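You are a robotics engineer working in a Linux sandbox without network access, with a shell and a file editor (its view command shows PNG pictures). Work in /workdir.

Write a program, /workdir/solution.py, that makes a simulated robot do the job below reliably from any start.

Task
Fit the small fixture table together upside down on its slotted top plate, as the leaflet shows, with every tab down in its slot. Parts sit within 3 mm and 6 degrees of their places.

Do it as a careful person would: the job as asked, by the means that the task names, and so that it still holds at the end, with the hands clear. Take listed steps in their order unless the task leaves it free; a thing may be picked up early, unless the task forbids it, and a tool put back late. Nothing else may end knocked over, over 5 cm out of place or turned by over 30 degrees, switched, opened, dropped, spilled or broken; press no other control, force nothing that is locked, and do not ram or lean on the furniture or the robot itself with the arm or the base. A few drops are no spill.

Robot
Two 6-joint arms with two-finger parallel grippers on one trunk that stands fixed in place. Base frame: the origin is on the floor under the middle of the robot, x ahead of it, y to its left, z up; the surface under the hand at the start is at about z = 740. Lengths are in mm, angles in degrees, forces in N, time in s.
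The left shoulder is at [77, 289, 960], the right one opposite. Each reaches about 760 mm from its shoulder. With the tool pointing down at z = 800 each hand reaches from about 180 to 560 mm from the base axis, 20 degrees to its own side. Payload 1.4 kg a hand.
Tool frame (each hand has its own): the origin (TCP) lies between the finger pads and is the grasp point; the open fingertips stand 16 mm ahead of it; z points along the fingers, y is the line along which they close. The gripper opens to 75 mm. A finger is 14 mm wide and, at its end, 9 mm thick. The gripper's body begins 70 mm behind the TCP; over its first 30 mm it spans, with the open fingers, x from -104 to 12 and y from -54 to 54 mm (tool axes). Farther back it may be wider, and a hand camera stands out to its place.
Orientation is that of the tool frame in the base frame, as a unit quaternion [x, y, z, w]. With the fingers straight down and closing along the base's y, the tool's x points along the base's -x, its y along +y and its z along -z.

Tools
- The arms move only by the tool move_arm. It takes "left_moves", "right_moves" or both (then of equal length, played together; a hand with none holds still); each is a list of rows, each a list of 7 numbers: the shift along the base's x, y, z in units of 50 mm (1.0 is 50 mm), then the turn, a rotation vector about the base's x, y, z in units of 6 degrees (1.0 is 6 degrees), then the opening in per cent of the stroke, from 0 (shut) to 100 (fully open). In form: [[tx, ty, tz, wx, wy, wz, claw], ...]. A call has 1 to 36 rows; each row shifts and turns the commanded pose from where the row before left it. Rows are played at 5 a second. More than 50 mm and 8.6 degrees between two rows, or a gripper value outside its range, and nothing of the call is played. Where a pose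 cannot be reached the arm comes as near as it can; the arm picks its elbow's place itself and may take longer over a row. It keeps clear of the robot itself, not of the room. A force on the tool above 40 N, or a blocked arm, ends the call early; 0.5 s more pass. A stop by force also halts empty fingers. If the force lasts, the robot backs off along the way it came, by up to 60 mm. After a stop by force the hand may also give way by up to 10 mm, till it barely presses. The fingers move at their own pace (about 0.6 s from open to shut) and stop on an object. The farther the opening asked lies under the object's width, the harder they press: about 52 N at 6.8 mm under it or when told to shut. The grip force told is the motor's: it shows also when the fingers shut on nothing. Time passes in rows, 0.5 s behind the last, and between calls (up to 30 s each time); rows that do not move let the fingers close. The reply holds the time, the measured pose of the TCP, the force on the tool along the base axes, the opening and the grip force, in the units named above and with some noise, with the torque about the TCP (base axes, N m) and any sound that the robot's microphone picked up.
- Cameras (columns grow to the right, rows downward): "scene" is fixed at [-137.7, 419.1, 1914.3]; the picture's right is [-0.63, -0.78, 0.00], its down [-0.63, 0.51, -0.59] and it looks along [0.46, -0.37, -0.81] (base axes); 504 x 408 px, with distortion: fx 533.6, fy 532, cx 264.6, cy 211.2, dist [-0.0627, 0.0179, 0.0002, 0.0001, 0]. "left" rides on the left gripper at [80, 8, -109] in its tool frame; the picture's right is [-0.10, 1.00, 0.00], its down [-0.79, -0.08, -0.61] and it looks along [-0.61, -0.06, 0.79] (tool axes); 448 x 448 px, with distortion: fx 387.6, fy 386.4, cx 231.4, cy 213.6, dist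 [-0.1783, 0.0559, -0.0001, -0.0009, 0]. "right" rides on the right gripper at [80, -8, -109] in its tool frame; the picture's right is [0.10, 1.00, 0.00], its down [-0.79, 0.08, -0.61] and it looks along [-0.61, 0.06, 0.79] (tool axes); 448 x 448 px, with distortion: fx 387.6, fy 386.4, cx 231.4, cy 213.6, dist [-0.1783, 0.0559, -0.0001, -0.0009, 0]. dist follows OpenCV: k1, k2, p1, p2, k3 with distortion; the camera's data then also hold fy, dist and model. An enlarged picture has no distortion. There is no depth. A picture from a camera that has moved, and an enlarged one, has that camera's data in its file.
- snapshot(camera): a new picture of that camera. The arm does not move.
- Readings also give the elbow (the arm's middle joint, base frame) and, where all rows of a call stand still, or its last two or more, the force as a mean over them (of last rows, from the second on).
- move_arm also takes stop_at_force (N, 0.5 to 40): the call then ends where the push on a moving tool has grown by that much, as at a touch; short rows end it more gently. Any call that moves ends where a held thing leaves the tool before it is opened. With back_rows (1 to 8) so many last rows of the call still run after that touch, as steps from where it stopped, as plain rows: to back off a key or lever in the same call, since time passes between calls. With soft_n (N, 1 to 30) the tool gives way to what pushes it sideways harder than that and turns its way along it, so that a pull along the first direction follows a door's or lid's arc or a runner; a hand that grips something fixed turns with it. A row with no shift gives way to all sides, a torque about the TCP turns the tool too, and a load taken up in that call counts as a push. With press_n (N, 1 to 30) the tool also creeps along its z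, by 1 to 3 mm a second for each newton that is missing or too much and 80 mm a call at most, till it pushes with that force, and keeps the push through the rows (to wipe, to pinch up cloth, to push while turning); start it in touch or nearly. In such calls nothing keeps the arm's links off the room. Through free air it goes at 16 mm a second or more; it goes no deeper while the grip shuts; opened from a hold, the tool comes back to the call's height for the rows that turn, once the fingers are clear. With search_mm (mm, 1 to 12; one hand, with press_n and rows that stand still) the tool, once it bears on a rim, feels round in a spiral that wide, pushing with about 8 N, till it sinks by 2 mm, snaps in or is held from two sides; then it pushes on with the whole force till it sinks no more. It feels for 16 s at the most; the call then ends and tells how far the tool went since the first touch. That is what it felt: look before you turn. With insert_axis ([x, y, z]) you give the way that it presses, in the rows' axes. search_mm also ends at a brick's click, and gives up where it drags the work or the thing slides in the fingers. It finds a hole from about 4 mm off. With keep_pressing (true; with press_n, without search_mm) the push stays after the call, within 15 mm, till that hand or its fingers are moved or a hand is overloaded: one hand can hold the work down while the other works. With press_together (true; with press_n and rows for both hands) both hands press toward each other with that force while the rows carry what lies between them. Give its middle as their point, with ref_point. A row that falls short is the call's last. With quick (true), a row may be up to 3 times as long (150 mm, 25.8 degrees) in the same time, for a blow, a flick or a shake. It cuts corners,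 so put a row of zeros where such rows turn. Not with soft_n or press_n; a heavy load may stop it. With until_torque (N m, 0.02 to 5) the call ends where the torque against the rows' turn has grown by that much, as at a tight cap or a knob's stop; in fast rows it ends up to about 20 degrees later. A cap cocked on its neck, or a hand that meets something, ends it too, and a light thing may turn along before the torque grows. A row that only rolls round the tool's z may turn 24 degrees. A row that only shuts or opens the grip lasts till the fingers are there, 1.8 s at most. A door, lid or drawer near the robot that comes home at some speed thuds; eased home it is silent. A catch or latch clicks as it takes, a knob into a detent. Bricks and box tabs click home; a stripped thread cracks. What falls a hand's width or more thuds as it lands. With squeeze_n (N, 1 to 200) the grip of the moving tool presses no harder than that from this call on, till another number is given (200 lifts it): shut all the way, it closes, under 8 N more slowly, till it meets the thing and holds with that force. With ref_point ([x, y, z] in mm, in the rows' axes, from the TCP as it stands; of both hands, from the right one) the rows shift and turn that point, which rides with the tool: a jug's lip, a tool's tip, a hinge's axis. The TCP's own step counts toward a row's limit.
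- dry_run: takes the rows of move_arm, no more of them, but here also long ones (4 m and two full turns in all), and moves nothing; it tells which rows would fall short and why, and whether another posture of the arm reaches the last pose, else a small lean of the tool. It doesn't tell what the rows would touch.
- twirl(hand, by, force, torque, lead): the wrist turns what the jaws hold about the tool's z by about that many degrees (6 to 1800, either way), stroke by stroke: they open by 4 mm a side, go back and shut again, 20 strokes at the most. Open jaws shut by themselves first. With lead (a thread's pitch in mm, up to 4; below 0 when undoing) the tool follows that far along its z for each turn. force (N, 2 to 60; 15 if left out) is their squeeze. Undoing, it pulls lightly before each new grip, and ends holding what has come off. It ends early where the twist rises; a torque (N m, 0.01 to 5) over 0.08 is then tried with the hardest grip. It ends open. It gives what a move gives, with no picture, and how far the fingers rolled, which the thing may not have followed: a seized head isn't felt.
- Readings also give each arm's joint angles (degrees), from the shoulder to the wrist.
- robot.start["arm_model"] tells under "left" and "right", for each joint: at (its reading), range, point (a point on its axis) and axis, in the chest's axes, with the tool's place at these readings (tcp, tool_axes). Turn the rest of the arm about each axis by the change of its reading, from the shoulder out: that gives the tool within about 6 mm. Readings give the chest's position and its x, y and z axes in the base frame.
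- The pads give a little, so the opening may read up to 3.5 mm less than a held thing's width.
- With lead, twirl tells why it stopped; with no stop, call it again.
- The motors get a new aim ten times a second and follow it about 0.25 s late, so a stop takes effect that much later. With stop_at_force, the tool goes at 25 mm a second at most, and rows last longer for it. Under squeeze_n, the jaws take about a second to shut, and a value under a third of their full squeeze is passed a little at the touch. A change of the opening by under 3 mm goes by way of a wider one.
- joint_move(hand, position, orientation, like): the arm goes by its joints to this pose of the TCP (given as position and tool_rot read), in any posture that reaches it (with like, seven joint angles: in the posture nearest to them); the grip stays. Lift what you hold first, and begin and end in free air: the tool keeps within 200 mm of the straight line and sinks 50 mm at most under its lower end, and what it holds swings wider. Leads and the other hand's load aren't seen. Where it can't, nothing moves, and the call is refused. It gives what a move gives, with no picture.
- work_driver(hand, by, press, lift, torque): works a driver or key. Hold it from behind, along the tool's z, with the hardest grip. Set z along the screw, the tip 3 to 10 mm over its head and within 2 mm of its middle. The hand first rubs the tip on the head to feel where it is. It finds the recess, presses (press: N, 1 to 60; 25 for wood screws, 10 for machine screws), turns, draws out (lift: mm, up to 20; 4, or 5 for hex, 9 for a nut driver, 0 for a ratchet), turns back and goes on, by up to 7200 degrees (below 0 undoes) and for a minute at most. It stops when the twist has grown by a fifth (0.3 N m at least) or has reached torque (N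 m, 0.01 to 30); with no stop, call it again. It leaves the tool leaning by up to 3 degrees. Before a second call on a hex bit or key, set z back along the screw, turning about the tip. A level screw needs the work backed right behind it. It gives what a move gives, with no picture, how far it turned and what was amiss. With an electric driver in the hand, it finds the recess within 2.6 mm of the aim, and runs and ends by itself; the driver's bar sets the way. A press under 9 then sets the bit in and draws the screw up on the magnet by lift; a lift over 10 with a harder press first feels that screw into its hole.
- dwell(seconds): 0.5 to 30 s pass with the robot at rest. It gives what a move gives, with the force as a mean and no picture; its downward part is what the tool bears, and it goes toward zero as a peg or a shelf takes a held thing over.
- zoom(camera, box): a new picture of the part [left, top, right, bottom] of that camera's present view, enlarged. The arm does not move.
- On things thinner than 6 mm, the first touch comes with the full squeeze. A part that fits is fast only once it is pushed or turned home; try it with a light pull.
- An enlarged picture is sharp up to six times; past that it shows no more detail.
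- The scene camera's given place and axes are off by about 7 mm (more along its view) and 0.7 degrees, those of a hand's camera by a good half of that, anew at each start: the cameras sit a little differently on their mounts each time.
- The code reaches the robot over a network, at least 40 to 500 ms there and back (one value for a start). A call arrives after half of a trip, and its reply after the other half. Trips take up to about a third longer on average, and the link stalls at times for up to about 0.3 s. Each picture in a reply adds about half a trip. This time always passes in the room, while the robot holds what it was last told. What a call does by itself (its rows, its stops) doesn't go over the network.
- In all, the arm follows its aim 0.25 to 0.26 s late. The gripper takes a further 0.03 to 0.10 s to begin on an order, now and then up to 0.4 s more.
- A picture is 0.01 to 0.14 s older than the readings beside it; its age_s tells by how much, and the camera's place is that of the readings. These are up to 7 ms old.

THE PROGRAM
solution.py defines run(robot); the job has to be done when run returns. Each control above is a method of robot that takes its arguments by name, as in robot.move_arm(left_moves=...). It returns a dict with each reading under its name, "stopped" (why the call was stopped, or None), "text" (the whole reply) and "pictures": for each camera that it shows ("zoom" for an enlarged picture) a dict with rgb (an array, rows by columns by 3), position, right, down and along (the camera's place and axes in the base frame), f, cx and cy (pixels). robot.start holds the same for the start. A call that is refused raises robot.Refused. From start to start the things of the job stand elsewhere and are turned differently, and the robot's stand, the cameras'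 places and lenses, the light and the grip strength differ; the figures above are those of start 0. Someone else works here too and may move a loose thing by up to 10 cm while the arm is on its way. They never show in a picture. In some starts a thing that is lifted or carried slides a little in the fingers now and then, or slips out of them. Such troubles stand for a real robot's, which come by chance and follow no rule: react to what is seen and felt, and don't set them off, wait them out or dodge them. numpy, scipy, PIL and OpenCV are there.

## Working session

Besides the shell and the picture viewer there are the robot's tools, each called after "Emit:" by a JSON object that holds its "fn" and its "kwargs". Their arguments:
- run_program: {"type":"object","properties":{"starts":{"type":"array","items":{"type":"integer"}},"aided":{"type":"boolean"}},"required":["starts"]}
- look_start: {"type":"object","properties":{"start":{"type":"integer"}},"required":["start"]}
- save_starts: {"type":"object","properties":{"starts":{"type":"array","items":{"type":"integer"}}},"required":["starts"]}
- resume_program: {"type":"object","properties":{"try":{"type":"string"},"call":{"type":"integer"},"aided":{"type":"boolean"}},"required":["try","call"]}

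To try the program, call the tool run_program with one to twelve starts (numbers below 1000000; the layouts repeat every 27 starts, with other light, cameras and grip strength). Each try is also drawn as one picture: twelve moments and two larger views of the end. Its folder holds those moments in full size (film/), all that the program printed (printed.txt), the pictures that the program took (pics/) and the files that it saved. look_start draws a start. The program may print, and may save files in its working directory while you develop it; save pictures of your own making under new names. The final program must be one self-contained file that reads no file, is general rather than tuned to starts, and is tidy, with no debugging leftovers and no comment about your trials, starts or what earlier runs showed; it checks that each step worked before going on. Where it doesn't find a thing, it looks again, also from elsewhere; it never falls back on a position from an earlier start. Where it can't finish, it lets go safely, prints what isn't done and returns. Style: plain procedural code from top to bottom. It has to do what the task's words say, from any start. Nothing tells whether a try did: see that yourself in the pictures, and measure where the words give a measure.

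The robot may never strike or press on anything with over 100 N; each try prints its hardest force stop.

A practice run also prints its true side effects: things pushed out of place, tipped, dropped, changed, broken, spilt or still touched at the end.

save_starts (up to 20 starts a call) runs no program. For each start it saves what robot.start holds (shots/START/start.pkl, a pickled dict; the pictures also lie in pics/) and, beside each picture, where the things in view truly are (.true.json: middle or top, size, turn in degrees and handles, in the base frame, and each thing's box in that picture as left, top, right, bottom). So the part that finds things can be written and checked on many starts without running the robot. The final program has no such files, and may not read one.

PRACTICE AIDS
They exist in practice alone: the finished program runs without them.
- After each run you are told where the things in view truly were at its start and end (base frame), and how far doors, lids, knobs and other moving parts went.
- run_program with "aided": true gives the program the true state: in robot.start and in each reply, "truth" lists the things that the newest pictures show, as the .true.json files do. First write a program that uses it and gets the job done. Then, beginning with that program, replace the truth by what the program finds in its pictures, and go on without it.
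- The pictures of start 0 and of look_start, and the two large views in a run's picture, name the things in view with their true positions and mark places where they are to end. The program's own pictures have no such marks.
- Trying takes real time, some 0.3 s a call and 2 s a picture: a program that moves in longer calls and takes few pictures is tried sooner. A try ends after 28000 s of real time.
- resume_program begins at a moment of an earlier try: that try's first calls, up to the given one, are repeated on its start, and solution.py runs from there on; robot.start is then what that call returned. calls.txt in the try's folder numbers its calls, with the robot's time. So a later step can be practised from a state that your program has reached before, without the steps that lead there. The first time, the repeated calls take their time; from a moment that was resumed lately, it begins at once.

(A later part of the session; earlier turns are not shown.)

```bash
cd /workdir; cat src/50_plan.py src/60_pick.py
```

```text
# ---------------------------------------------------------------- planning
def seats_of(kind):
    """Where the parts of a kind belong, in the plate's frame."""
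    if kind == "leg":
        return [shift(x, y, LEG_HIGH) for x in (-CELL_X, CELL_X) for y in (-CELL_Y, CELL_Y)]
    return [shift(x, y, BODY, yaw) for x, y, yaw in SHEETS[kind]["places"]]


def free_seats(job, kind):
    taken = [part["seat"] for part in job["fitted"] + job["loose"] if part["seat"] is not None]
    return [seat for seat in seats_of(kind) if all(np.linalg.norm(seat[:3, 3] - other[:3, 3]) > 1 for other in taken)]


def fitted_boxes(job):
    return [box_of(part["kind"], job["plate"] @ part["seat"]) for part in job["fitted"]]


def loose_boxes(job, but=None):
    return [box_of(part["kind"], part["pose"]) for part in job["loose"] if part is not but]


def grip_pose(kind, grip):
    """The tool in the frame of a part, set off so that the slanted pads lie evenly over the place to hold."""
    tilt, back = grip
    if kind == "leg":
        return tool_pose(0.35 * tilt - 8 if tilt > 0 else 3, 0, -18, 0, tilt)
    return tool_pose(min(0.6 * tilt - 14, 3) - back, 0, -6.5, 0, tilt)


def width_of(kind):
    return LEG if kind == "leg" else THICK


def stance(job, arm, part, pose, grip, margin):
    """The best way for an arm to hold a part at a pose with this grip: its cost, the pose turned so
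    that the hand faces along its x, and the loose legs that are in the way. margin is reach to spare."""
    kind, best = part["kind"], (np.inf, None, [])
    others = [other for other in job["loose"] if other is not part]
    fixed = fitted_boxes(job) + [box_of(other["kind"], other["pose"]) for other in others if other["kind"] != "leg"]
    for yaw in range(0, 360, 90 if kind == "leg" else 180):
        A = pose @ shift(0, 0, 0, yaw)
        roll = abs((yaw_of(A) - bearing(arm, A[:3, 3]) + 180) % 360 - 180)
        beyond = shift(*carry(shift(0, 0, 0, bearing(arm, A[:3, 3])), [margin, 0, 50]))
        room = slack(arm, joints_for(arm, beyond @ A @ grip_pose(kind, grip))) if roll < 125 - min(grip[0], 0) / 2 else -1
        if room < 0 or off_stand(A @ grip_pose(kind, grip)) < 8:
            continue
        hand = carry(A @ grip_pose(kind, grip), hand_points(width_of(kind) + 20))
        bulk = hand[np.linalg.norm(hand - A[:3, 3], axis=1) > 60]
        if gap(hand, fixed) < 2 or gap(bulk, fixed) < 7 or bulk[:, 2].min() < BENCH + 28:
            continue
        hand = np.vstack([hand, carry(A, part_points(kind))])
        gaps = [(gap(hand, [box_of("leg", leg["pose"])]), leg) for leg in others if leg["kind"] == "leg"]
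        cost = 1.5 * max(0, 12 - room) + roll / 30 + sum(14 if d < job["berth"] else np.clip(20 - d, 0, 13) for d, _ in gaps)
        cost += 30 * (kind == "leg" and grip[0] > 36 and not off_plate(job, A))  # the camera would look over the plate
        if cost < best[0]:
            best = (cost, A, [leg for d, leg in gaps if d < job["berth"]])
    return best


def stances(job, part, pose, margin):
    grips = LONG_GRIPS if part["kind"].startswith("long") else GRIPS
    return {(i, grip): stance(job, arm, part, pose, grip, margin) for i, arm in enumerate(job["arms"]) for grip in grips}


def best_move(job, part, takes, puts):
    """The best way to bring a part from one pose to another in one grip, from the stances at both."""
    costs = {(i, (tilt, back)): takes[i, (tilt, back)][0] + puts[i, (tilt, back)][0]
             + 0.3 * abs(tilt - 20) + 1.5 * max(0, tilt - 36) + back / 5
             + 6 * job["failed"].count((part["kind"], HANDS[i], (tilt, back))) for i, (tilt, back) in takes}
    i, grip = key = min(costs, key=costs.get)
    return dict(cost=costs[key], part=part, arm=job["arms"][i], grip=grip, source=takes[key][1], goal=puts[key][1],
                blockers=takes[key][2] + puts[key][2], seat=None, onward=False)


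def resting_places(job, part):
    """Where a part could be set down: a sheet in an empty groove, a leg on the bare bench, clear of the work."""
    if part["kind"] != "leg":
        return [pose for pose in job["grooves"]
                if all(np.abs(carry(inv(pose), other["pose"][:3, 3])[1]) > 15 for other in job["loose"] if other["kind"] != "leg")]
    boxes = loose_boxes(job, part) + [(job["plate"], np.array(PLATE) / 2)]
    spots = [spot for spot in job["bare"] if gap([(*spot, BENCH + 20)], boxes) > 48]
    return [shift(*spot, BENCH + LEG_HIGH, 0) for spot in spots if np.linalg.norm(spot - part["pose"][:2, 3]) > 30]


def relay(job, part, takes, puts):
    """The first half of the best way to bring a part to a seat by way of another seat or a resting place."""
    places = [(pose, None) for pose in resting_places(job, part)]
    if part["kind"] != "leg":
        places += [(job["plate"] @ seat, seat) for seat in free_seats(job, part["kind"])]
    places.sort(key=lambda place: max(np.linalg.norm(place[0][:2, 3] - arm["points"][0][:2]) for arm in job["arms"]))
    best = dict(cost=np.inf)
    for pose, seat in places[:8]:
        there = stances(job, part, pose, 3 if seat is None else 10)
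        first, second = best_move(job, part, takes, there), best_move(job, part, there, puts)
        if first["cost"] + second["cost"] + 22 < best["cost"]:
            best = dict(first, cost=first["cost"] + second["cost"] + 22, seat=seat, onward=True)
    return best


def clear_away(job, leg, move):
    """A move that takes a leg out of the way of the hand and the part in another move."""
    takes, plate = stances(job, leg, leg["pose"], 0), job["plate"][:3, 3]
    hand = carry(grip_pose(move["part"]["kind"], move["grip"]), hand_points(WIDE_OPEN)[::5])
    swept = np.vstack([carry(move[end], hand) for end in ("source", "goal")])
    places = [pose for pose in resting_places(job, leg) if gap(swept, [box_of("leg", pose)]) > 35]
    racks = [box_of(part["kind"], part["pose"]) for part in job["loose"] if part["kind"] != "leg"]
    places.sort(key=lambda pose: np.linalg.norm(pose[:3, 3] - leg["pose"][:3, 3]) / 4
                - min(gap([pose[:3, 3]], racks + [(job["plate"], np.array(PLATE) / 2)]), 130))
    moves = [best_move(job, leg, takes, stances(job, leg, pose, 3)) for pose in places[:10]]
    return min(moves, key=lambda option: option["cost"], default=dict(cost=np.inf))


def plan_move(job, kind):
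    """What to move next so that a part of this kind gets into its seat, or None."""
    parts, seats = [part for part in job["loose"] if part["kind"] == kind], free_seats(job, kind)
    takes = [stances(job, part, part["pose"], 0) for part in parts]
    puts = [stances(job, parts[0], job["plate"] @ seat, 3 if kind == "cross rib" else 10) for seat in seats]
    moves = [[dict(best_move(job, part, take, put), seat=seat) for seat, put in zip(seats, puts)] for part, take in zip(parts, takes)]
    costs = np.minimum([[move["cost"] for move in row] for row in moves], 100)
    if kind == "leg":  # far cells first, and for them first the legs that stand behind the plate
        behind = np.array([part["pose"][0, 3] > job["plate"][0, 3] + 40 for part in parts])
        far = np.array([(job["plate"] @ seat)[0, 3] > job["plate"][0, 3] for seat in seats])
        pairs = sorted(zip(*linear_sum_assignment(costs + 25 * np.outer(behind, ~far))),
                       key=lambda pair: (not far[pair[1]], not behind[pair[0]], -costs[pair]))
    else:
        pairs = sorted(zip(*linear_sum_assignment(costs)), key=lambda pair: (parts[pair[0]]["seat"] is None, -costs[pair]))
    for i, j in pairs:
        move = moves[i][j]
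        if move["cost"] > 24 and not parts[i]["onward"]:
            move = min(move, relay(job, parts[i], takes[i], puts[j]), key=lambda option: option["cost"])
        for _ in range(3):
            if move["cost"] < np.inf and move["blockers"]:
                move = clear_away(job, move["blockers"][0], move)
        if move["cost"] < np.inf and not move["blockers"]:
            return move
    return None


def next_move(job, kind):
    """The next move for a kind of part; the hand passes loose legs more closely only if it has to."""
    if all(part["kind"] != kind for part in job["loose"]):
        raise Mishap(f"no {kind} is to be seen")
    for job["berth"] in (11, 5, 1):
        move = plan_move(job, kind)
        if move:
            return move
    raise Mishap(f"no way was found to bring a {kind} to its seat")


# ---------------------------------------------------------------- taking and letting go
def face(pose, like, kind):
    """The pose of a part, turned by its symmetry to head as nearly as it can like another."""
    part = 90 if kind == "leg" else 180
    return pose @ shift(0, 0, 0, part * round((yaw_of(like) - yaw_of(pose)) / part))


def go_to_view(job, arm, kind, pose, headings=(0,)):
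    """Brings the open hand to where its camera sees the whole top of a part at this pose."""
    back, up = (35, 75) if kind == "leg" else (SHEETS[kind]["length"] / 2 - 12, 95)
    pose = level(pose, pose[2, 3])
    for farther, tilt in ((0, 10), (30, 16), (65, 22), (100, 28), (-20, 3), (-45, 0)):
        views = [pose @ shift(0, 0, 0, heading) @ tool_pose(-back - farther, 0, up, 0, tilt) for heading in headings]
        T = max(views, key=lambda view: slack(arm, joints_for(arm, view)))
        if at_ease(arm, T):
            return travel(job, arm, T, WIDE_OPEN)
    T = within_reach(arm, pose @ tool_pose(-back, 0, up, 0, 18))
    if T is None:
        raise Mishap(f"the {arm['side']} arm can't get a view of a {kind}")
    return travel(job, arm, T, WIDE_OPEN)


def find_in_seat(job, pic, kind, seat, least=0.6):
    """Where a picture shows a part that is in its seat or stands higher in it, or None."""
    T, model = job["plate"] @ seat, top_model(kind)
    model = model[unblocked(carry(T @ shift(0, 0, 2), model[:, :3]), pic["camera"][:3, 3], fitted_boxes(job))]
    spread = [0.6, 0.6, 6, 0.3, 0.3, 0.3] if kind == "leg" else [0.3, 0.3, 6, 0.2, 4, 0.1]
    for heights, pitches in (([0], [0]), (span(6, 1) + 6, span(4, 1)), (span(12, 1) + 24, span(2, 1))):
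        prior = inv(pic["camera"]) @ T @ shift(0, 0, np.mean(heights))
        prior = search(pic, prior, model, [[0], [0], heights - np.mean(heights), [0], [0] if kind == "leg" else pitches, [0]])
        seen, share, count, _ = refine(pic, prior, model, prior, spread, (2, 2, 2))
        NOTE(job, "seat", pic, seen, model, "%.2f %d" % (share, count), twist(inv(T) @ pic["camera"] @ seen))
        if share > least and count > 15:
            return pic["camera"] @ seen
    return None


def find_loose(job, pic, part, expected):
    """Where a close picture shows a part that is expected on the bench or in a rack, or None."""
    kind, others = part["kind"], loose_boxes(job, part) + fitted_boxes(job)
    if kind == "leg":
        fits = [fit_top(pic, kind, expected @ shift(0, 0, 0, yaw), 8, others) for yaw in (-12, 0, 12)]
        fit, share = max(fits, key=lambda fit: fit[1])
        poses = [level(fit, BENCH + LEG_HIGH)] if share > 0.7 else find_legs([pic])
        pose = next((T for T in poses if np.linalg.norm(T[:3, 3] - expected[:3, 3]) < 15), None)
    else:
        pose = place_sheet(pic, kind, expected, others)
    if pose is None:
        return None
    fit, share = fit_top(pic, kind, pose, 3, others)
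    NOTE(job, "inspect", pic, inv(pic["camera"]) @ (fit if share > 0.5 else pose), top_model(kind), kind, "%.2f" % share, twist(inv(expected) @ face(pose, expected, kind)), twist(inv(pose) @ (fit if share > 0.5 else pose)))
    return fit if share > 0.5 else pose


def inspect(job, arm, part, expected):
    """Looks at a loose part from close by, if need be from several sides, and notes its pose."""
    kind, seat = part["kind"], part["seat"]
    for headings in ((0,), (-15, 15)) if seat is None else ((-25, 25), (-10, 10), (-45, 45)):
        go_to_view(job, arm, kind, expected, headings)
        pic = look(job, arm)
        if seat is None:
            pose = find_loose(job, pic, part, expected)
        else:
            pose = find_in_seat(job, pic, kind, seat, 0.7) if see_plate(job, arm, pic) else None
        if pose is not None:
            part["pose"] = face(pose, expected, kind)
            return
    strike_off(job, part)
    job["missed"].append((kind, expected[:3, 3]))
    raise Mishap(f"a {kind} is not where it was")


def strike_off(job, part):
    job["loose"] = [other for other in job["loose"] if other is not part]


def held_model(kind):
    """The edges by which a part is seen in the hand."""
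    if kind != "leg":
        end = -SHEETS[kind]["length"] / 2
        return np.vstack([top_model(kind, 3)] + [line((end, s * THICK / 2, -30), (end, s * THICK / 2, -5), (0, -s, 0), 1) for s in (-1, 1)])
    edge, low = LEG / 2, -LEG_HIGH
    return np.vstack([top_model(kind), line((-edge, -12, low), (-edge, 12, low), (0, 0, -1), 2)])


def see_held(job, arm, pic, least):
    """Corrects where the held part sits before the camera, if a picture shows this share of its edges."""
    held, model = arm["held"], held_model(arm["held"]["kind"])
    pic = dict(pic, hidden=np.arange(448)[:, None] + np.zeros(448) > 345)
    if held["kind"] == "leg":
        spans, spread = [span(1, 0.5), span(1, 0.5), span(12, 0.5), [0], [0], [0]], [0.7, 0.7, 5, 0.2, 0.3, 0.3]
    else:
        spans, spread = [[0], span(1.5, 0.25), [0], [0], [0], span(0.5, 0.25)], [0.1, 0.7, 0.1, 0.1, 0.1, 0.2]
    prior = held["taken"]
    seen, share, count, _ = refine(pic, search(pic, prior, model, spans), model, prior, spread, (3, 2, 2))
    NOTE(job, "held", pic, seen, model, "%.2f %d" % (share, count), twist(inv(prior) @ seen))
    if share > least:
        held["seen"] = seen


def holds(job, arm, width):
    return width - 4 < opening_now(job, arm) < width + 2.5


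def pick(job, arm, move):
    """Takes the part of a move in the hand; it has just been seen."""
    part = move["part"]
    kind, grip = part["kind"], grip_pose(part["kind"], move["grip"])
    T = part["pose"] @ grip
    travel(job, arm, shift(0, 0, 44 if kind == "leg" else 32) @ T, width_of(kind) + 20)
    if kind == "leg" and part["seat"] is None:
        pic = look(job, arm)
        fit, share = fit_top(pic, kind, part["pose"], 3)
        NOTE(job, "there", pic, inv(pic["camera"]) @ (part["pose"] if fit is None else fit), top_model(kind), "%.2f" % share, None if fit is None else twist(inv(part["pose"]) @ fit))
        if fit is not None and share < 0.3:
            raise Mishap("a leg is no longer under the hand")
    steer(job, arm, [(aim_for(arm, shift(0, 0, 30) @ T), 2), (aim_for(arm, shift(0, 0, 2) @ T), 4)], rest=1)
    NOTE(job, "above", None, None, None, step_between(T, where(job, arm)))
    if np.abs(step_between(T, where(job, arm))[:3]).max() > 6:
        settle(job, arm, shift(0, 0, 2) @ T)
        steer(job, arm, [(aim_for(arm, shift(0, 0, 2) @ T), 2)], rest=2)
        NOTE(job, "above2", None, None, None, step_between(T, where(job, arm)))
    if np.abs(step_between(T, where(job, arm))[:3]).max() > 9:
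        raise Mishap(f"the fingers did not get down over a {kind}")
    settle(job, arm, shift(0, 0, 2) @ T)
    steer(job, arm, [(aim_for(arm, T), 1)])
    set_claw(job, arm, 0.0)
    if not holds(job, arm, width_of(kind)):
        raise Mishap(f"the fingers closed on no {kind}")
    pic = look(job, arm)
    off = twist(grip @ inv(pic["camera"] @ inv(true_mount(arm))) @ part["pose"])
    NOTE(job, "grasp", None, None, None, off, opening_now(job, arm))
    seen = inv(grip @ true_mount(arm)) @ turn(off * [1, 0, 1, 0, 1, 0])
    arm["held"] = dict(kind=kind, width=width_of(kind), move=move, taken=seen, seen=seen)
    see_held(job, arm, pic, 0.4)
    strike_off(job, part)


def let_go(job, arm):
    """Takes the load off the joints, opens the fingers a little and lifts the hand clear."""
    arm["held"], q = None, joints_now(job, arm)
    steer(job, arm, [(q, 2)])
    if arm["opening"] == 0:
        set_claw(job, arm, min(opening_now(job, arm) + 12.5, WIDE_OPEN))
    way = [joints_for(arm, shift(0, 0, height) @ true_pose(arm, q)) for height in (12, 26, 40, 52)]
    steer(job, arm, [(q, 2) for q in way if slack(arm, q) > -3])
```

```bash
cd /workdir; cat src/70_fit.py src/80_run.py
```

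```text
# ---------------------------------------------------------------- fitting
# A held part is steered by its foot, the middle of its lower edge, relative to where the foot is to end:
# along x, across y, up z, and the turns about these: lean, pitch and yaw.
HOME, FREE = (0, 0, 0, 0, 0, 0), (0, 0, 0)


def foot_of(kind):
    return shift(0, 0, -LEG_HIGH if kind == "leg" else -BODY - TAB)


def tool_for(arm, goal, offset):
    """The tool's pose for this offset of the held part, with less of its turns where the reach ends."""
    foot = foot_of(arm["held"]["kind"])
    for share in (1, 0.7, 0.4, 0):
        T = goal @ foot @ turn(np.repeat([1, share], 3) * offset) @ inv(foot) @ inv(in_hand(arm))
        if slack(arm, joints_for(arm, T)) > -2:
            break
    return T


def offset_of(kind, pose, goal):
    return twist(inv(goal @ foot_of(kind)) @ pose @ foot_of(kind))


def offset_now(job, arm, goal):
    return offset_of(arm["held"]["kind"], where(job, arm) @ in_hand(arm), goal)


def feel(job, arm, goal, *steps, on=0.0):
    """Moves the held part's foot by steps of (offset, push along x, y, z and, if any, torque about z, rows).

    The push acts on a point this far along the foot. Returns the offset at which the foot has come to rest."""
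    at = carry(foot_of(arm["held"]["kind"]), (on, 0, 0))
    steer(job, arm, [(aim_for(arm, tool_for(arm, goal, offset), force=goal[:3, :3] @ push[:3], at=at,
                              torque=(0, 0, sum(push[3:]))), rows) for offset, push, rows in steps])
    NOTE(job, "  feel", None, None, None, np.array(steps[-1][0], float), "->", offset_now(job, arm, goal))
    if not holds(job, arm, arm["held"]["width"]):
        raise Mishap(f"a {arm['held']['kind']} has slipped out of the fingers")
    return offset_now(job, arm, goal)


def hover(job, arm, goal, offset):
    """Brings the held part to rest at an offset in free air, and takes out what the arm lags."""
    feel(job, arm, goal, (offset, FREE, 3), (offset, FREE, 1))
    settle(job, arm, tool_for(arm, goal, offset))


def wiggle(job, arm, goal, at, strength, lean=1.0):
    """Presses the held part down while pushing it to all sides in turn; at is where it rests."""
    steps = []
    for i in range(12):
        c, s, slow = np.cos(np.pi * i / 3), np.sin(np.pi * i / 3), np.sin(np.pi * i / 6)
        offset = (0, 0, max(at[2] - 4 - i, 0), lean * np.cos(np.pi * i / 6), lean * slow * 0.6, 0)
        steps.append((offset, (strength * c, strength * s, -1.5 - strength, 0.08 * strength * slow), 1))
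    return feel(job, arm, goal, *steps, (steps[-1][0][:3] + (0, 0, 0), (0, 0, -2 - strength), 2))


def height_of(kind, at):
    """How far the higher tab, or the foot, of a part at this offset is from being all the way down."""
    return at[2] + (0 if kind == "leg" else SHEETS[kind]["tab_at"]) * abs(np.sin(np.radians(at[4])))


def slide_in(job, arm, goal, attempt, rim=TAB):
    """Lands a sheet on the corner of a tab, on a rim this high, and drags it till that tab drops in and then the other.

    Returns how far the sheet has sunk below the rim."""
    kind, slots = arm["held"]["kind"], rim == TAB
    sheet, end = SHEETS[kind], (1, -1, -1, 1)[attempt % 4]
    pitch, corner = end * (3.2 if kind.startswith("long") else 3.8), end * (sheet["tab_at"] + sheet["tab"] / 2)
    raised = corner * np.sin(np.radians(pitch))
    x, up = -slots * end * (5 if kind == "short apron" and attempt % 2 == 0 else 7), np.eye(6)[2]
    if slots and kind.endswith("apron"):  # the ends of the ribs guide it
        way = np.sign(goal[:2, 1] @ (goal[:2, 3] - job["plate"][:2, 3]))
        start, side = np.array([x, 0, rim + raised, -2.5 * way, pitch, 0]), -1.5 * way
        feel(job, arm, goal, (start + [0, 7 * way, 13, 0, 0, 0], FREE, 5))
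        at = landed = feel(job, arm, goal, (start + 11 * up, (0, side, 0), 4), (start, (0, side, 0), 3),
                           (start, (0, side, -4), 3), on=corner / 2)
        side = 0.8 * way if attempt % 3 == 2 else side
    else:
        way = np.sign(goal[:2, 1] @ (goal[:2, 3] - arm["points"][0][:2])) * (-1) ** attempt
        start, side = np.array([x, -(5 if slots else 7) * way, rim + raised, -3 * way, pitch, 0]), 0.8 * way
        feel(job, arm, goal, (start + 10 * up, FREE, 5))
        landed = feel(job, arm, goal, (start + 10 * up, FREE, 1), (start, FREE, 3), (start, (0, 0, -3), 3), on=corner)
        at = feel(job, arm, goal, ((x, 2 * way, landed[2], start[3], pitch, 0), (0, 2.2 * way, -4), 12), on=corner)
    if slots and at[2] < 26 and abs(at[1]) < 7:
        at = feel(job, arm, goal, ((2 * end, 0, at[2] - 1, start[3], pitch, 0), (3.6 * end, side, -4), 12), on=0.7 * corner)
    if at[2] > rim + 20 or abs(at[1]) > (7 if slots else 11):
        return 0.0
    y = 0 if slots else at[1] - 2 * way
    at = feel(job, arm, goal, ((0, y, at[2] - 2, 0, 0.3 * pitch, 0), (0, 0, -4), 3))
    for push in (-2 * way, 2 * way):
        if height_of(kind, at) > 2 or push == -2 * way:
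            flat = (0, y, at[2] - 2, 0, 0, 0)
            at = feel(job, arm, goal, (flat, (0, 0, -4), 2), (flat, (0, push, -4), 5), on=-0.8 * corner)
    at = feel(job, arm, goal, ((0, y, at[2] - 2 if slots else 0, 0, 0, 0), (0, 0, -5), 4))
    if slots and height_of(kind, at) > 2.5 and abs(at[1]) < 4:
        at = wiggle(job, arm, goal, at, 2.6, 1.5)
    return landed[2] - raised - at[2]


def is_caught(job, arm, goal):
    """Whether a sheet that rests on the plate withstands a tug to and fro, as it does with its tabs in the slots."""
    x, y, z = offset_now(job, arm, goal)[:3]
    ends = [feel(job, arm, goal, ((x + 8 * way, y, z - 2, 0, 0, 0), (2.4 * way, 0, -2), 6))[0] for way in (1, -1)]
    feel(job, arm, goal, ((x, y, z - 2, 0, 0, 0), (0, 0, -3), 3))
    NOTE(job, "  TUG", None, None, None, "%.1f" % (ends[0] - ends[1]), "z %.1f" % z)
    return ends[0] - ends[1] < 8


def scrape(job, arm, goal, at, strength):
    """Drags a part that rests on an edge lightly across to one side and the other, till it drops."""
    height, first = at[2], -1 if at[1] > 0 else 1
    for way in (first, -first):
        at = feel(job, arm, goal, ((0, 2 * way, height - 2, 0, 0, 0), (0, strength * way, -1.5), 7))
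        if at[2] < height - 2.5:
            break
    return at


def sink(job, arm, goal, at):
    """Works a part that has found its way in as far down as it goes."""
    kind, strength = arm["held"]["kind"], 1.5
    for _ in range(9):
        if height_of(kind, at) < strength or strength > 3.6:
            break
        before, at = at, wiggle(job, arm, goal, at, strength)
        if at[2] > before[2] - 3:
            strength += 0.5
        if kind == "cross rib" and abs(at[2] - BODY / 2) < 3.5:
            at = scrape(job, arm, goal, at, strength)
    feel(job, arm, goal, (HOME, (0, 0, -5), 3))


def drop_into_notches(job, arm, goal):
    """Lowers a cross rib into the notches of the long ribs and on into its slots."""
    hover(job, arm, goal, (0, 0, BODY + 9, 0, 0, 0))
    at = feel(job, arm, goal, ((0, 0, BODY + 6, 0, 0, 0), FREE, 1), ((0, 0, BODY - 6, 0, 0, 0), (0, 0, -2.5), 6))
    sink(job, arm, goal, at)


def drop_into_cell(job, arm, goal, attempt):
    """Dips one corner of a leg into its cell, pushes it into a corner of the cell and stands it up."""
    x, y = np.sign(carry(inv(goal), job["plate"][:3, 3])[:2]) * (-1 if attempt % 3 < 2 else 1)
    start = np.array([-3.5 * x, -3.5 * y, BODY + 10, -4 * y, 4 * x, 0])
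    hover(job, arm, goal, start + [0, 0, 2, 0, 0, 0])
    feel(job, arm, goal, (start, FREE, 1), (start - [0, 0, 11, 0, 0, 0], (0, 0, -2.5), 5))
    corner = np.array([2 * x, 2 * y, BODY - 3, -4 * y, 4 * x, 0])
    feel(job, arm, goal, (corner, (1.2 * x, 1.2 * y, -3), 7))
    sink(job, arm, goal, feel(job, arm, goal, (corner * [0.5, 0.5, 0.8, 0, 0, 0], (x, y, -3), 5)))


def sight_seat(job, arm, T):
    """Finds the plate from the tool pose T, or from farther back and looking more steeply if too little of it shows."""
    back = shift(0, 0, 0, yaw_of(T @ in_hand(arm)))[:3, 0]
    points = np.vstack([hand_points(LEG), carry(in_hand(arm), part_points(arm["held"]["kind"]))])
    for distance, height, nod in ((0, 0, 0), (50, 0, 0), (90, 15, 0), (40, 60, 20), (120, 60, 0), (160, 70, 0)):
        view = shift(*(-distance * back + [0, 0, height])) @ T @ turn([0, 0, 0, 0, nod, 0])
        clear = gap(carry(view, points), fitted_boxes(job) + loose_boxes(job)) > 10
        if distance == 0 or clear and slack(arm, joints_for(arm, view)) > 0:
            travel(job, arm, view)
            pic = look(job, arm)
            see_held(job, arm, pic, 0.5 if arm["held"]["kind"] == "leg" else 0.7)
            if see_plate(job, arm, pic):
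                break
    else:
        forget_sights(job)
        raise Mishap("the plate is not where it was")
    if distance:
        travel(job, arm, T)


def see_seat(job, arm, seat, like):
    """Looks at the plate and the held part. Returns the seat's pose, and the part's offset from it."""
    pic, held = look(job, arm), arm["held"]
    see_plate(job, arm, pic)
    see_held(job, arm, pic, 0.5 if held["kind"] == "leg" else 0.7)
    goal = face(job["plate"] @ seat, like, held["kind"])
    NOTE(job, "  SEEN", None, None, None, offset_of(held["kind"], pic["camera"] @ held["seen"], goal))
    return goal, offset_of(held["kind"], pic["camera"] @ held["seen"], goal)


def may_let_go(job, arm, goal, at, attempt):
    """Whether the held part, seen at this offset, is so far in its seat that it stands by itself."""
    kind = arm["held"]["kind"]
    height = height_of(kind, at)
    if kind in ("leg", "cross rib"):
        return height < 13 and np.abs(at[:2]).max() < 9
    if abs(at[0]) > 8 or abs(at[1]) > 4.5 or height - at[2] > 1.5 + attempt / 3:
        return False
    return height < 18 and is_caught(job, arm, goal)  # it may have slid in the fingers


def lift_out(job, arm, goal, above):
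    at = offset_now(job, arm, goal) * [1, 1, 1, 0, 0, 0]
    feel(job, arm, goal, (at, FREE, 2), (at + [0, 0, 12, 0, 0, 0], FREE, 3), (above, FREE, 5), (above, FREE, 1))


def fit_in(job, arm, seat, goal):
    """Brings the held part into a seat of the plate; goal is that seat as the hand is to face it."""
    kind = arm["held"]["kind"]
    outside = 6 * np.sign(goal[:2, 1] @ (goal[:2, 3] - job["plate"][:2, 3])) * kind.endswith("apron")
    above = (0, outside, BODY + 20, 0, 0, 0)
    sight_seat(job, arm, tool_for(arm, goal, above))
    for attempt in range(8):
        goal = face(job["plate"] @ seat, goal, kind)
        if kind == "leg":
            drop_into_cell(job, arm, goal, attempt)
        elif kind == "cross rib":
            drop_into_notches(job, arm, goal)
        else:
            slide_in(job, arm, goal, attempt)
        goal, at = see_seat(job, arm, seat, goal)
        if may_let_go(job, arm, goal, at, attempt):
            return
        lift_out(job, arm, goal, above)
        see_seat(job, arm, seat, goal)
    raise Mishap(f"a {kind} does not go into its seat")


def set_down(job, arm, goal):
    """Stands the held part on the bench or in a groove of a rack."""
    kind, above = arm["held"]["kind"], (0, 0, 36, 0, 0, 0)
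    if kind == "leg":
        travel(job, arm, tool_for(arm, goal, (0, 0, 20, 0, 0, 0)))
        feel(job, arm, goal, ((0, 0, 12, 0, 0, 0), FREE, 2), (HOME, (0, 0, -2.5), 5))
        return
    travel(job, arm, tool_for(arm, goal, above))
    for attempt in range(4):
        if slide_in(job, arm, goal, attempt, GROOVE) > GROOVE / 2:
            return
        lift_out(job, arm, goal, above)
    job["grooves"] = [groove for groove in job["grooves"] if abs(carry(inv(groove), goal[:3, 3])[1]) > 15]
    raise Mishap(f"a {kind} does not go into a groove")


# ---------------------------------------------------------------- the job
def deliver(job, arm, seat, goal):
    """Brings the held part into a seat, or without one to a resting place, and lets go."""
    move = arm["held"]["move"]
    if seat is None:
        set_down(job, arm, goal)
    else:
        fit_in(job, arm, seat, goal)
    job["loose"].append(dict(move["part"], pose=level(where(job, arm) @ in_hand(arm), goal[2, 3]), seat=seat,
                             onward=move["onward"], side=arm["side"]))
    let_go(job, arm)


def carry_out(job, move):
    arm, job["move"] = move["arm"], move
    NOTE(job, "MOVE", None, None, None, move["part"]["kind"], arm["side"], move["grip"], move["source"][:2, 3], move["goal"][:2, 3], "seat" * (move["seat"] is not None), "onward" * move["onward"])
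    take_turn(job, arm)
    inspect(job, arm, move["part"], move["source"])
    pick(job, arm, move)
    deliver(job, arm, move["seat"], move["goal"])
    job["move"] = None


def is_down(job, part, pose):
    kind = part["kind"]
    return pose is not None and height_of(kind, offset_of(kind, pose, face(job["plate"] @ part["seat"], pose, kind))) < 2.5


def check_seat(job, part):
    """Looks whether a part that stands in its seat is all the way down, and fits it anew if it isn't."""
    arm, kind, seat = job["arms"][HANDS.index(part["side"])], part["kind"], part["seat"]
    take_turn(job, arm)
    inspect(job, arm, part, face(job["plate"] @ seat, part["pose"], kind))
    if is_down(job, part, part["pose"]):
        strike_off(job, part)
        job["fitted"].append(part)
        return
    move = best_move(job, part, stances(job, part, part["pose"], 0), stances(job, part, job["plate"] @ seat, 0))
    if move["cost"] == np.inf or move["blockers"]:
        raise Mishap(f"a {kind} stands high in its seat and can't be gripped")
    carry_out(job, dict(move, seat=seat))


def missing(job):
    """The kinds of the parts that are still to be fitted, in their order."""
    fitted = [part["kind"] for part in job["fitted"]]
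    return [kind for kind in KINDS for _ in range(len(seats_of(kind)) - fitted.count(kind))]


def check_all(job):
    """Looks over the whole table; parts that aren't seen to be down count as loose again."""
    doubtful = list(job["fitted"])
    for arm, heading in itertools.product(sorted(job["arms"], key=lambda arm: arm["parked"]), (0, -35, 35)):
        middle = job["plate"][:3, 3]
        T = within_reach(arm, shift(*middle[:2], 0, bearing(arm, middle) + heading) @ tool_pose(-70, 0, 955, 0, 5))
        if doubtful and T is not None:
            take_turn(job, arm)
            travel(job, arm, T, WIDE_OPEN)
            pic = look(job, arm)
            if see_plate(job, arm, pic):
                doubtful = [part for part in doubtful if not is_down(job, part, find_in_seat(job, pic, part["kind"], part["seat"]))]
                NOTE(job, "CHECK", None, None, None, len(doubtful))
    job["fitted"] = [part for part in job["fitted"] if all(part is not other for other in doubtful)]
    job["loose"] += doubtful


def put_back(job, arm):
    """Stands the held part on a resting place: a leg where it came from, if that is one, else on the handiest."""
    move = arm["held"]["move"]
    part, goal = move["part"], move["part"]["pose"]
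    if part["kind"] != "leg" or part["seat"] is not None:
        places = sorted(resting_places(job, part), key=lambda pose: np.linalg.norm(pose[:3, 3] - goal[:3, 3]))
        options = [stance(job, arm, part, pose, move["grip"], 0) for pose in places[:12]]
        goal = min([option for option in options if not option[2]], key=lambda option: option[0], default=[0, None])[1]
    arm["held"]["move"] = dict(move, onward=False)
    if goal is None:
        deliver(job, arm, move["seat"], move["goal"])
    else:
        deliver(job, arm, None, goal)


def recover(job):
    """Gets the hands empty after a mishap, and notes what has to be looked for or done in another way."""
    move, job["move"], job["stale"], slipped = job["move"], None, True, None
    for arm in sorted(job["arms"], key=lambda arm: bool(arm["held"])):
        if arm["held"] and not holds(job, arm, arm["held"]["width"]):
            job["missed"].append((arm["held"]["kind"], where(job, arm)[:3, 3]))
            arm["held"], slipped = None, arm
        if not arm["held"] and not arm["parked"]:
            let_go(job, arm)
        elif arm["held"]:
            take_turn(job, arm)
            put_back(job, arm) if arm["held"]["move"] else lay_down(job, arm)
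    if move and slipped:  # it may still stand where it was taken or where it was to go
        away = [np.linalg.norm(where(job, slipped)[:2, 3] - move[end][:2, 3]) for end in ("source", "goal")]
        arrived = dict(pose=move["goal"], seat=move["seat"], onward=move["onward"], side=slipped["side"])
        part = dict(move["part"], **arrived) if away[1] < away[0] else move["part"]
        inspect(job, slipped, part, part["pose"])
        job["loose"].append(part)
        job["stale"] = False
    elif move:
        job["failed"].append((move["part"]["kind"], move["arm"]["side"], move["grip"]))


def take_step(job):
    """Does the next thing that the job needs."""
    if job["stale"]:
        look_for_fallen(job, SHEETS)
        survey(job)
        job["stale"] = False
        look_for_fallen(job, KINDS)
    kind = missing(job)[0]
    standing = [part for part in job["loose"] if part["kind"] == kind and part["seat"] is not None and not part["onward"]]
    if standing:
        check_seat(job, standing[0])
    else:
        carry_out(job, next_move(job, kind))


def withdraw(job):
    """Lowers what a hand still holds till it rests, lets go, and takes both hands away."""
    for arm in sorted(job["arms"], key=lambda arm: not arm["held"]):
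        if arm["held"] and holds(job, arm, arm["held"]["width"]):
            T = where(job, arm)
            for drop in range(10, int((T @ in_hand(arm) @ foot_of(arm["held"]["kind"]))[2, 3] - BENCH) + 20, 10):
                steer(job, arm, [(aim_for(arm, shift(0, 0, -drop) @ T), 3)])
                if where(job, arm)[2, 3] > T[2, 3] - drop + 15:
                    break
        if arm["opening"] == 0:
            let_go(job, arm)
        park(job, arm)


def new_job(robot):
    return dict(robot=robot, reply=robot.start, arms=[make_arm(robot.start, side) for side in HANDS], plate=None,
                loose=[], fitted=[], grooves=[], bare=[], missed=[], failed=[], berth=11, move=None, stale=True)


def work(job):
    setbacks, troubled, checked = [], False, False
    for _ in range(90):
        try:
            if troubled:
                recover(job)
                troubled = False
            if setbacks.count(len(job["fitted"])) > 6:
                break
            if missing(job):
                take_step(job)
            elif not checked:
                check_all(job)
                checked = True
            else:
                break
        except (Mishap, ValueError, job["robot"].Refused) as mishap:
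            print(f"{job['reply']['t']:.0f} s: {mishap}")
            NOTE(job, "MISHAP", None, None, None, mishap)
            setbacks, troubled = setbacks + [len(job["fitted"])], True
            if setbacks.count(len(job["fitted"])) > 9:
                break
    try:
        withdraw(job)
    except (Mishap, job["robot"].Refused) as mishap:
        print(f"The hands could not be taken away: {mishap}")
    print("Not fitted: " + ", ".join(missing(job)) if missing(job) else "The table is put together.")
```

```bash
cd /workdir; cat src/75_fallen.py
```

```text
# ---------------------------------------------------------------- picking up what has fallen
def nearer_arm(job, place):
    return min(job["arms"], key=lambda arm: np.linalg.norm(place[:2] - arm["points"][0][:2]))


def find_fallen(job, kind, place):
    """Looks round a place for a part that lies. Returns the pose of its upper face, or None."""
    arm = nearer_arm(job, place)
    take_turn(job, arm)
    for back, aside in ((140, 0), (120, 90), (120, -90), (220, 0), (40, 0)):
        T = within_reach(arm, shift(*place[:2], 0, bearing(arm, place)) @ tool_pose(-back, aside, 1000, 0, 2))
        if T is not None:
            travel(job, arm, T, WIDE_OPEN)
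            pic = look(job, arm)
            guesses = [T for under in (3, 21, 43) for T in face_guesses(pic, kind, np.r_[place[:2], BENCH + under + width_of(kind)], 170)]
            top, score = best_face(pic, kind, guesses, loose_boxes(job) + fitted_boxes(job))
            NOTE(job, "fallen", pic, inv(pic["camera"]) @ top, face_model(kind), "%.2f" % score, twist(top))
            if score > 0.8:
                return top
    return None


def see_fallen(job, arm, kind, top):
    """The pose of a lying part's upper face, seen from close by; what stands near it is placed anew, too."""
    take_turn(job, arm)
    for headings in ((0, 180), (30, 210), (-30, 150)):
        go_to_view(job, arm, kind, shift(0, 0, 45) @ top, headings)
        pic = look(job, arm)
        see_plate(job, arm, pic)
        for part in job["loose"]:
            if part["seat"] is None and gap([part["pose"][:3, 3]], [box_of(kind, top @ lying(kind))]) < 70:
                pose = find_loose(job, pic, part, part["pose"])
                part["pose"] = part["pose"] if pose is None else pose
        guesses = [top, level(top, top[2, 3])] + face_guesses(pic, kind, top[:3, 3], 60)
        fit, score = best_face(pic, kind, guesses, loose_boxes(job) + fitted_boxes(job))
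        NOTE(job, "lying", pic, inv(pic["camera"]) @ fit, face_model(kind), "%.2f" % score, twist(fit))
        if score > 0.75:
            return fit
    raise Mishap(f"a fallen {kind} can't be made out")


def obstacles(job):
    """The plate, the racks and all parts that stand, as boxes."""
    racks = [(level(groove, BENCH), np.array([80, 11, RACK_TOP - BENCH - BODY - TAB + GROOVE + 1])) for groove in job["grooves"]]
    return loose_boxes(job) + fitted_boxes(job) + racks + [(level(job["plate"], BENCH), np.array(PLATE) * [0.5, 0.5, 1])]


def on_tips(tilt):
    """The tool's pose when its fingertips stand on the origin."""
    return tool_pose(0, 0, 0, 0, tilt) @ shift(-6, 0, -16)


def pinches(arm, kind, top):
    """Ways to take a lying part by its two sides: a cost, the tool's pose, the part's pose and the width to hold."""
    for yaw in (0, 180):
        if kind == "leg":
            pose = top @ shift(0, 0, 0, yaw) @ lying(kind)
            yield 0, pose @ grip_pose(kind, LYING_GRIP), pose, LEG
        else:  # near the end that will lie behind the other hand's fingers
            tab = TAB * (abs(PINCH_AT - SHEETS[kind]["tab_at"]) < SHEETS[kind]["tab"] / 2)
            for tilt in (3, 12, 22, 32):
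                T = top @ shift(-outward(arm) * PINCH_AT, tab / 2, -THICK, yaw) @ shift(-4, 0, 0) @ on_tips(tilt)
                yield tilt / 3, T, top @ lying(kind), BODY + tab


def best_pinch(job, kind, top):
    """The best way to take a lying part: its cost, the arm, the tool's and the part's pose, and the width to hold."""
    options = [(np.inf, None)]
    for arm in job["arms"]:
        for cost, T, pose, width in pinches(arm, kind, top):
            between = grid((-10, 6), (-width / 2, width / 2), (8, 8), step=4)
            clear = gap(carry(shift(0, 0, 5) @ T, np.vstack([hand_points(width + 12), between])), obstacles(job))
            room = min(slack(arm, joints_for(arm, shift(0, 0, height) @ T)) for height in (0, 50)) if clear > 1 else 0
            if room > 0:
                options.append((cost + max(0, 15 - room) + 3 * max(0, 5 - clear), arm, T, pose, width))
    return min(options, key=lambda option: option[0])


def drag_clear(job, kind, top):
    """Drags a lying part with the fingertips till it can be taken. Returns about where it should be then."""
    body, boxes = carry(top, face_points(kind)), obstacles(job)
    ways = [top[:3, :2] @ (along, across) for along in (0, -45, 45) for across in range(-44, 45, 4) if along or across]
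    options = [(best_pinch(job, kind, shift(*way) @ top), way) for way in ways
               if all(gap(body + share * way, boxes) > 0 for share in (0.5, 1))]
    options = [(cost + np.linalg.norm(way) / 5, way, rest[1]) for (cost, *rest), way in options if cost < np.inf]
    if not options:
        raise Mishap(f"a fallen {kind} can't be got at")
    _, way, grip = min(options, key=lambda option: option[0])
    spot = top @ shift(0.7 * carry(inv(top), grip[:3, 3] - way)[0], 0, 0)
    touches = [(arm, spot @ shift(0, 0, 0, yaw) @ on_tips(tilt))
               for tilt in (8, 22, 36) for arm in job["arms"] for yaw in (0, 180)]
    arm, T = max(touches, key=lambda touch: min(slack(touch[0], joints_for(*touch)), 12)
                 + 2 * min(gap(carry(touch[1], hand_points(0.0))[::2] + [0, 0, 3], boxes), 6))
    take_turn(job, arm)
    travel(job, arm, shift(0, 0, 25) @ T, 0.0)
    steer(job, arm, [(aim_for(arm, T), 4), (aim_for(arm, T, force=(0, 0, -7)), 3)], rest=1)
    T, along = where(job, arm), way / np.linalg.norm(way)
    length = np.linalg.norm(way) + 4  # the soft arm gives a little
    for pull in range(8):
        aim = aim_for(arm, shift(*(length * along)) @ T, force=pull * along - [0, 0, 7])
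        steer(job, arm, [(aim, 3 if pull else 8)], rest=1)
        NOTE(job, "  drag", None, None, None, way, step_between(T, where(job, arm)))
        if step_between(T, where(job, arm))[:3] @ along > length - 3:
            break
    let_go(job, arm)
    return shift(*way) @ top


def pinch(job, arm, kind, T, pose, width):
    """Takes a lying part by its two sides; for a sheet the fingertips go down to what it lies on."""
    travel(job, arm, shift(0, 0, 45) @ T, width + 12)
    steer(job, arm, [(aim_for(arm, shift(0, 0, 12) @ T), 4)], rest=2)
    settle(job, arm, shift(0, 0, 12) @ T)
    deeper = 0 if kind == "leg" else 5
    steer(job, arm, [(aim_for(arm, shift(0, 0, -deeper) @ T), 4), (aim_for(arm, shift(0, 0, -deeper) @ T, force=(0, 0, -0.6 * deeper)), 2)], rest=1)
    NOTE(job, "pinch", None, None, None, step_between(T, where(job, arm)))
    set_claw(job, arm, 0.0)
    NOTE(job, "pinched", None, None, None, step_between(T, where(job, arm)), opening_now(job, arm))
    if not holds(job, arm, width) and (kind == "leg" or not BODY - 4 < opening_now(job, arm) < BODY + TAB + 2):
        raise Mishap(f"the fingers closed on no fallen {kind}")
    off = twist(inv(T) @ where(job, arm)) * [1, 0, 1, 0, 1, 0]
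    seen = inv(T @ turn(off) @ true_mount(arm)) @ pose
    arm["held"] = dict(kind=kind, width=opening_now(job, arm) + 1, move=None, pinched=where(job, arm), taken=seen, seen=seen)


def lay_down(job, arm):
    """Lays a pinched part back where it lay."""
    T = arm["held"]["pinched"]
    travel(job, arm, shift(0, 0, 15) @ T)
    steer(job, arm, [(aim_for(arm, T), 4)], rest=1)
    let_go(job, arm)


def stand_up(job, arm):
    """Turns a pinched leg upright and stands it on the bench."""
    part = dict(kind="leg", pose=where(job, arm) @ in_hand(arm), seat=None, onward=False)
    places = sorted(resting_places(job, part), key=lambda pose: abs(np.linalg.norm(pose[:2, 3] - arm["points"][0][:2]) - 340))
    options = [stance(job, arm, part, pose @ shift(0, 0, 0, yaw), LYING_GRIP, 3) for pose in places[:25] for yaw in (0, 30, 60)]
    cost, goal, _ = min([option for option in options if not option[2]], key=lambda option: option[0], default=(np.inf, None, []))
    if cost == np.inf:
        raise Mishap("there is no room to stand a fallen leg up")
    set_down(job, arm, goal)
    job["loose"].append(dict(part, pose=level(where(job, arm) @ in_hand(arm), goal[2, 3])))
    let_go(job, arm)


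def see_offered(job, arm, part):
    """Notes the pose of a sheet that the other hand holds out, looking at its free side."""
    kind, side = part["kind"], -outward(arm)
    flip = shift(0, 0, 0, 90 + 90 * side) @ inv(lying(kind))
    for heading in (40, 30, 20):
        T = level(part["pose"], part["pose"][2, 3]) @ shift(0, 0, 0, side * heading) @ tool_pose(-68, 0, 90, 0, 26)
        travel(job, arm, T, WIDE_OPEN)
        pic = look(job, arm)
        fits = [fit_face(pic, kind, shift(0, 0, up) @ part["pose"] @ shift(along, 0, 0) @ flip, [], 1) for up in (-9, 0, 9) for along in (-8, 8)]
        fit, score = max(fits, key=lambda fit: fit[1])
        NOTE(job, "offered", pic, inv(pic["camera"]) @ fit, face_model(kind), "%.2f" % score, twist(inv(part["pose"]) @ fit @ inv(flip)))
        if score > 0.7:
            part["pose"] = fit @ inv(flip)
            return
    raise Mishap(f"a {kind} is not seen in the other hand")


def hand_over(job, giver):
    """Holds a pinched sheet out upright; the other hand takes it by its upper edge and stands it in a groove or a seat."""
    kind, taker = giver["held"]["kind"], next(arm for arm in job["arms"] if arm is not giver)
    place = HAND_OVER * [1, outward(taker), 1]
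    offered = shift(*place, bearing(giver, place) + 90 * outward(giver))
    part = dict(kind=kind, pose=offered, seat=None, onward=False)
    takes = {key: take if job["arms"][key[0]] is taker and key[1][0] < 36 else (np.inf, None, [])
             for key, take in stances(job, part, offered, 0).items()}
    places = [(pose, None) for pose in resting_places(job, part)] + [(job["plate"] @ seat, seat) for seat in free_seats(job, kind)]
    moves = [dict(best_move(job, part, takes, stances(job, part, pose, 3)), seat=seat) for pose, seat in places]
    move = min(moves, key=lambda move: move["cost"] + 40 * (move["seat"] is not None) + 99 * len(move["blockers"]))
    if move["cost"] == np.inf or move["blockers"]:
        raise Mishap(f"there is no place to stand a fallen {kind} in")
    flip = shift(0, 0, 0, 90 - 90 * outward(giver))
    travel(job, giver, offered @ flip @ inv(in_hand(giver)))
    if not holds(job, giver, giver["held"]["width"]):
        raise Mishap(f"a {kind} has slipped out of the fingers")
    part["pose"], taker["parked"] = where(job, giver) @ in_hand(giver) @ flip, False
    NOTE(job, "OFFER", None, None, None, joints_now(job, giver), opening_now(job, giver), move["grip"], move["goal"][:2, 3], move["seat"] is not None)
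    see_offered(job, taker, part)
    pick(job, taker, move)
    giver["held"], T = None, where(job, giver)
    set_claw(job, giver, BODY + TAB + 16)
    steer(job, giver, [(aim_for(giver, T @ shift(0, 0, -back)), 3) for back in (30, 70)])
    take_turn(job, taker)
    deliver(job, taker, move["seat"], move["goal"])


def pick_up_fallen(job, kind, place):
    """Looks for a fallen part round a place and, if it is there, stands it up again."""
    top, seer = find_fallen(job, kind, place), None
    if top is None:
        return
    job["missed"].append((kind, top[:3, 3]))
    for _ in range(8):
        _, arm, *way = best_pinch(job, kind, top)
        if seer and arm is seer:
            pinch(job, arm, kind, *way)
            return stand_up(job, arm) if kind == "leg" else hand_over(job, arm)
        if seer and not arm:
            top = drag_clear(job, kind, top)
            arm = best_pinch(job, kind, top)[1]
        seer = arm or nearer_arm(job, top[:3, 3])
        top = see_fallen(job, seer, kind, top)
    raise Mishap(f"a fallen {kind} can't be dragged clear")


def look_for_fallen(job, kinds):
    """Searches where parts of these kinds were last missed, as long as one is lacking."""
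    for kind, place in job["missed"][::-1][:4]:
        if kind in kinds and kind in lacking(job):
            pick_up_fallen(job, kind, place)
```

```bash
cd /workdir; ls -t dev | head -20; cat dev/ld.py dev/ed.py; ls runs | sed 's/_.*//' | sort | uniq -c | tail -15; ls -t /tmp/*.py | head -5
```

```text
x_drop2.py
x_res.py
lying.py
x_drop.py
x_ins.py
ins.py
layouts.pkl
plan_test.py
calres.py
summ.py
ed.py
x_full.py
landing.py
ld.py
hooks.py
det.py
mk.sh
sweep_test.py
x1.py
xbase.py
import glob,pickle,sys,os,time
os.environ['OMP_NUM_THREADS']='1'
for f in sorted(glob.glob('/workdir/src/[1-8]*.py')): exec(compile(open(f).read(),f,'exec'))
np.set_printoptions(precision=2,suppress=True,linewidth=170)
def start_of(i): return pickle.load(open(f'/workdir/shots/{i}/start.pkl','rb'))
def log_of(n): return pickle.load(open(glob.glob(f'/workdir/runs/{n:03d}_*/log.pkl')[0],'rb'))
def draw(pic,items,s=2,mask=False,text=''):
    im=cv2.resize(pic['rgb'][:,:,::-1],None,fx=s,fy=s,interpolation=cv2.INTER_CUBIC)
    if mask:
        cs,_=cv2.findContours(cv2.resize(pic['hidden'].astype(np.uint8),None,fx=s,fy=s,interpolation=0),cv2.RETR_LIST,cv2.CHAIN_APPROX_NONE); cv2.drawContours(im,cs,-1,(255,0,255),1)
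    for px,col in items:
        for u in px:
            if np.isfinite(u).all(): cv2.circle(im,tuple((((u+.5)*s-.5)*8).astype(int).tolist()),8,col,-1,cv2.LINE_AA,3)
    if text: cv2.putText(im,text,(3,14),0,0.45,(0,255,255),1)
    return im
def sheet(ims,cols,name='a'):
    H=max(i.shape[0] for i in ims); W=max(i.shape[1] for i in ims); M=np.zeros((H*((len(ims)+cols-1)//cols),W*cols,3),np.uint8)
    for k,i in enumerate(ims): M[k//cols*H:k//cols*H+i.shape[0],k%cols*W:k%cols*W+i.shape[1]]=i
    cv2.imwrite(f'/workdir/view/{name}.png',M)
import json
def pic_of(run,name,arm=None,opening=5):
    f=glob.glob(f'/workdir/runs/{run}*/pics/{name}.json')[0]; p=json.load(open(f)); p['rgb']=cv2.imread(f[:-4]+'png')[:,:,::-1].copy()
    if arm:
        prepare(p,arm,opening); p['read']=camera_pose(p)@inv(arm['mount']); p['camera']=to_true(arm,p['read'])@true_mount(arm)
    return p
def run_of(pattern):
    d=glob.glob(f'/workdir/runs/{pattern}')[0]; return pickle.load(open(d+'/state2.pkl' if os.path.exists(d+'/state2.pkl') else d+'/state.pkl','rb')),pickle.load(open(d+'/log.pkl','rb'))
def ready(job,p,recal=True):
    arm=[a for a in job['arms'] if a['side']==p['side']][0]; p=dict(p); prepare(p,arm,p['opening'])
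    if recal: p['camera']=model_pose(arm,p['joints'],joint_load(dict(arm,held=p.get('held')),p['joints']),arm['errors'])@true_mount(arm)
    return arm,p
def NOTE(*a): pass
def show(run,ns,cols=4,s=1,name='a'):
    L=pickle.load(open(glob.glob(f'/workdir/runs/{run}')[0]+'/log.pkl','rb')); col={'plate':(0,255,255),'plate?':(255,0,255)}
    sheet([draw(L[n],[(px,col.get(t,(0,0,255))) for t,px in L[n].get('marks',[])],s,text=str(n)) for n in ns if n<len(L)],cols,name)
def sub(f,a,b,count=1):
    f='/workdir/src/'+f; s=open(f).read(); assert a in s,(f,a); open(f,'w').write(s.replace(a,b,count))
def cut(f,start,end,new):
    f='/workdir/src/'+f; s=open(f).read(); i=s.index(start); j=s.index(end,i+1) if end else len(s); open(f,'w').write(s[:i]+new+s[j:])
      1 040
      1 041
      1 042
      4 043
     12 044
      1 045
      1 046
      1 047
      1 048
      4 049
      1 050
      1 051
      1 052
      8 053
      1 054
/tmp/t.py
/tmp/e.py
/tmp/x.py
/tmp/c1.py
/tmp/v.py
```

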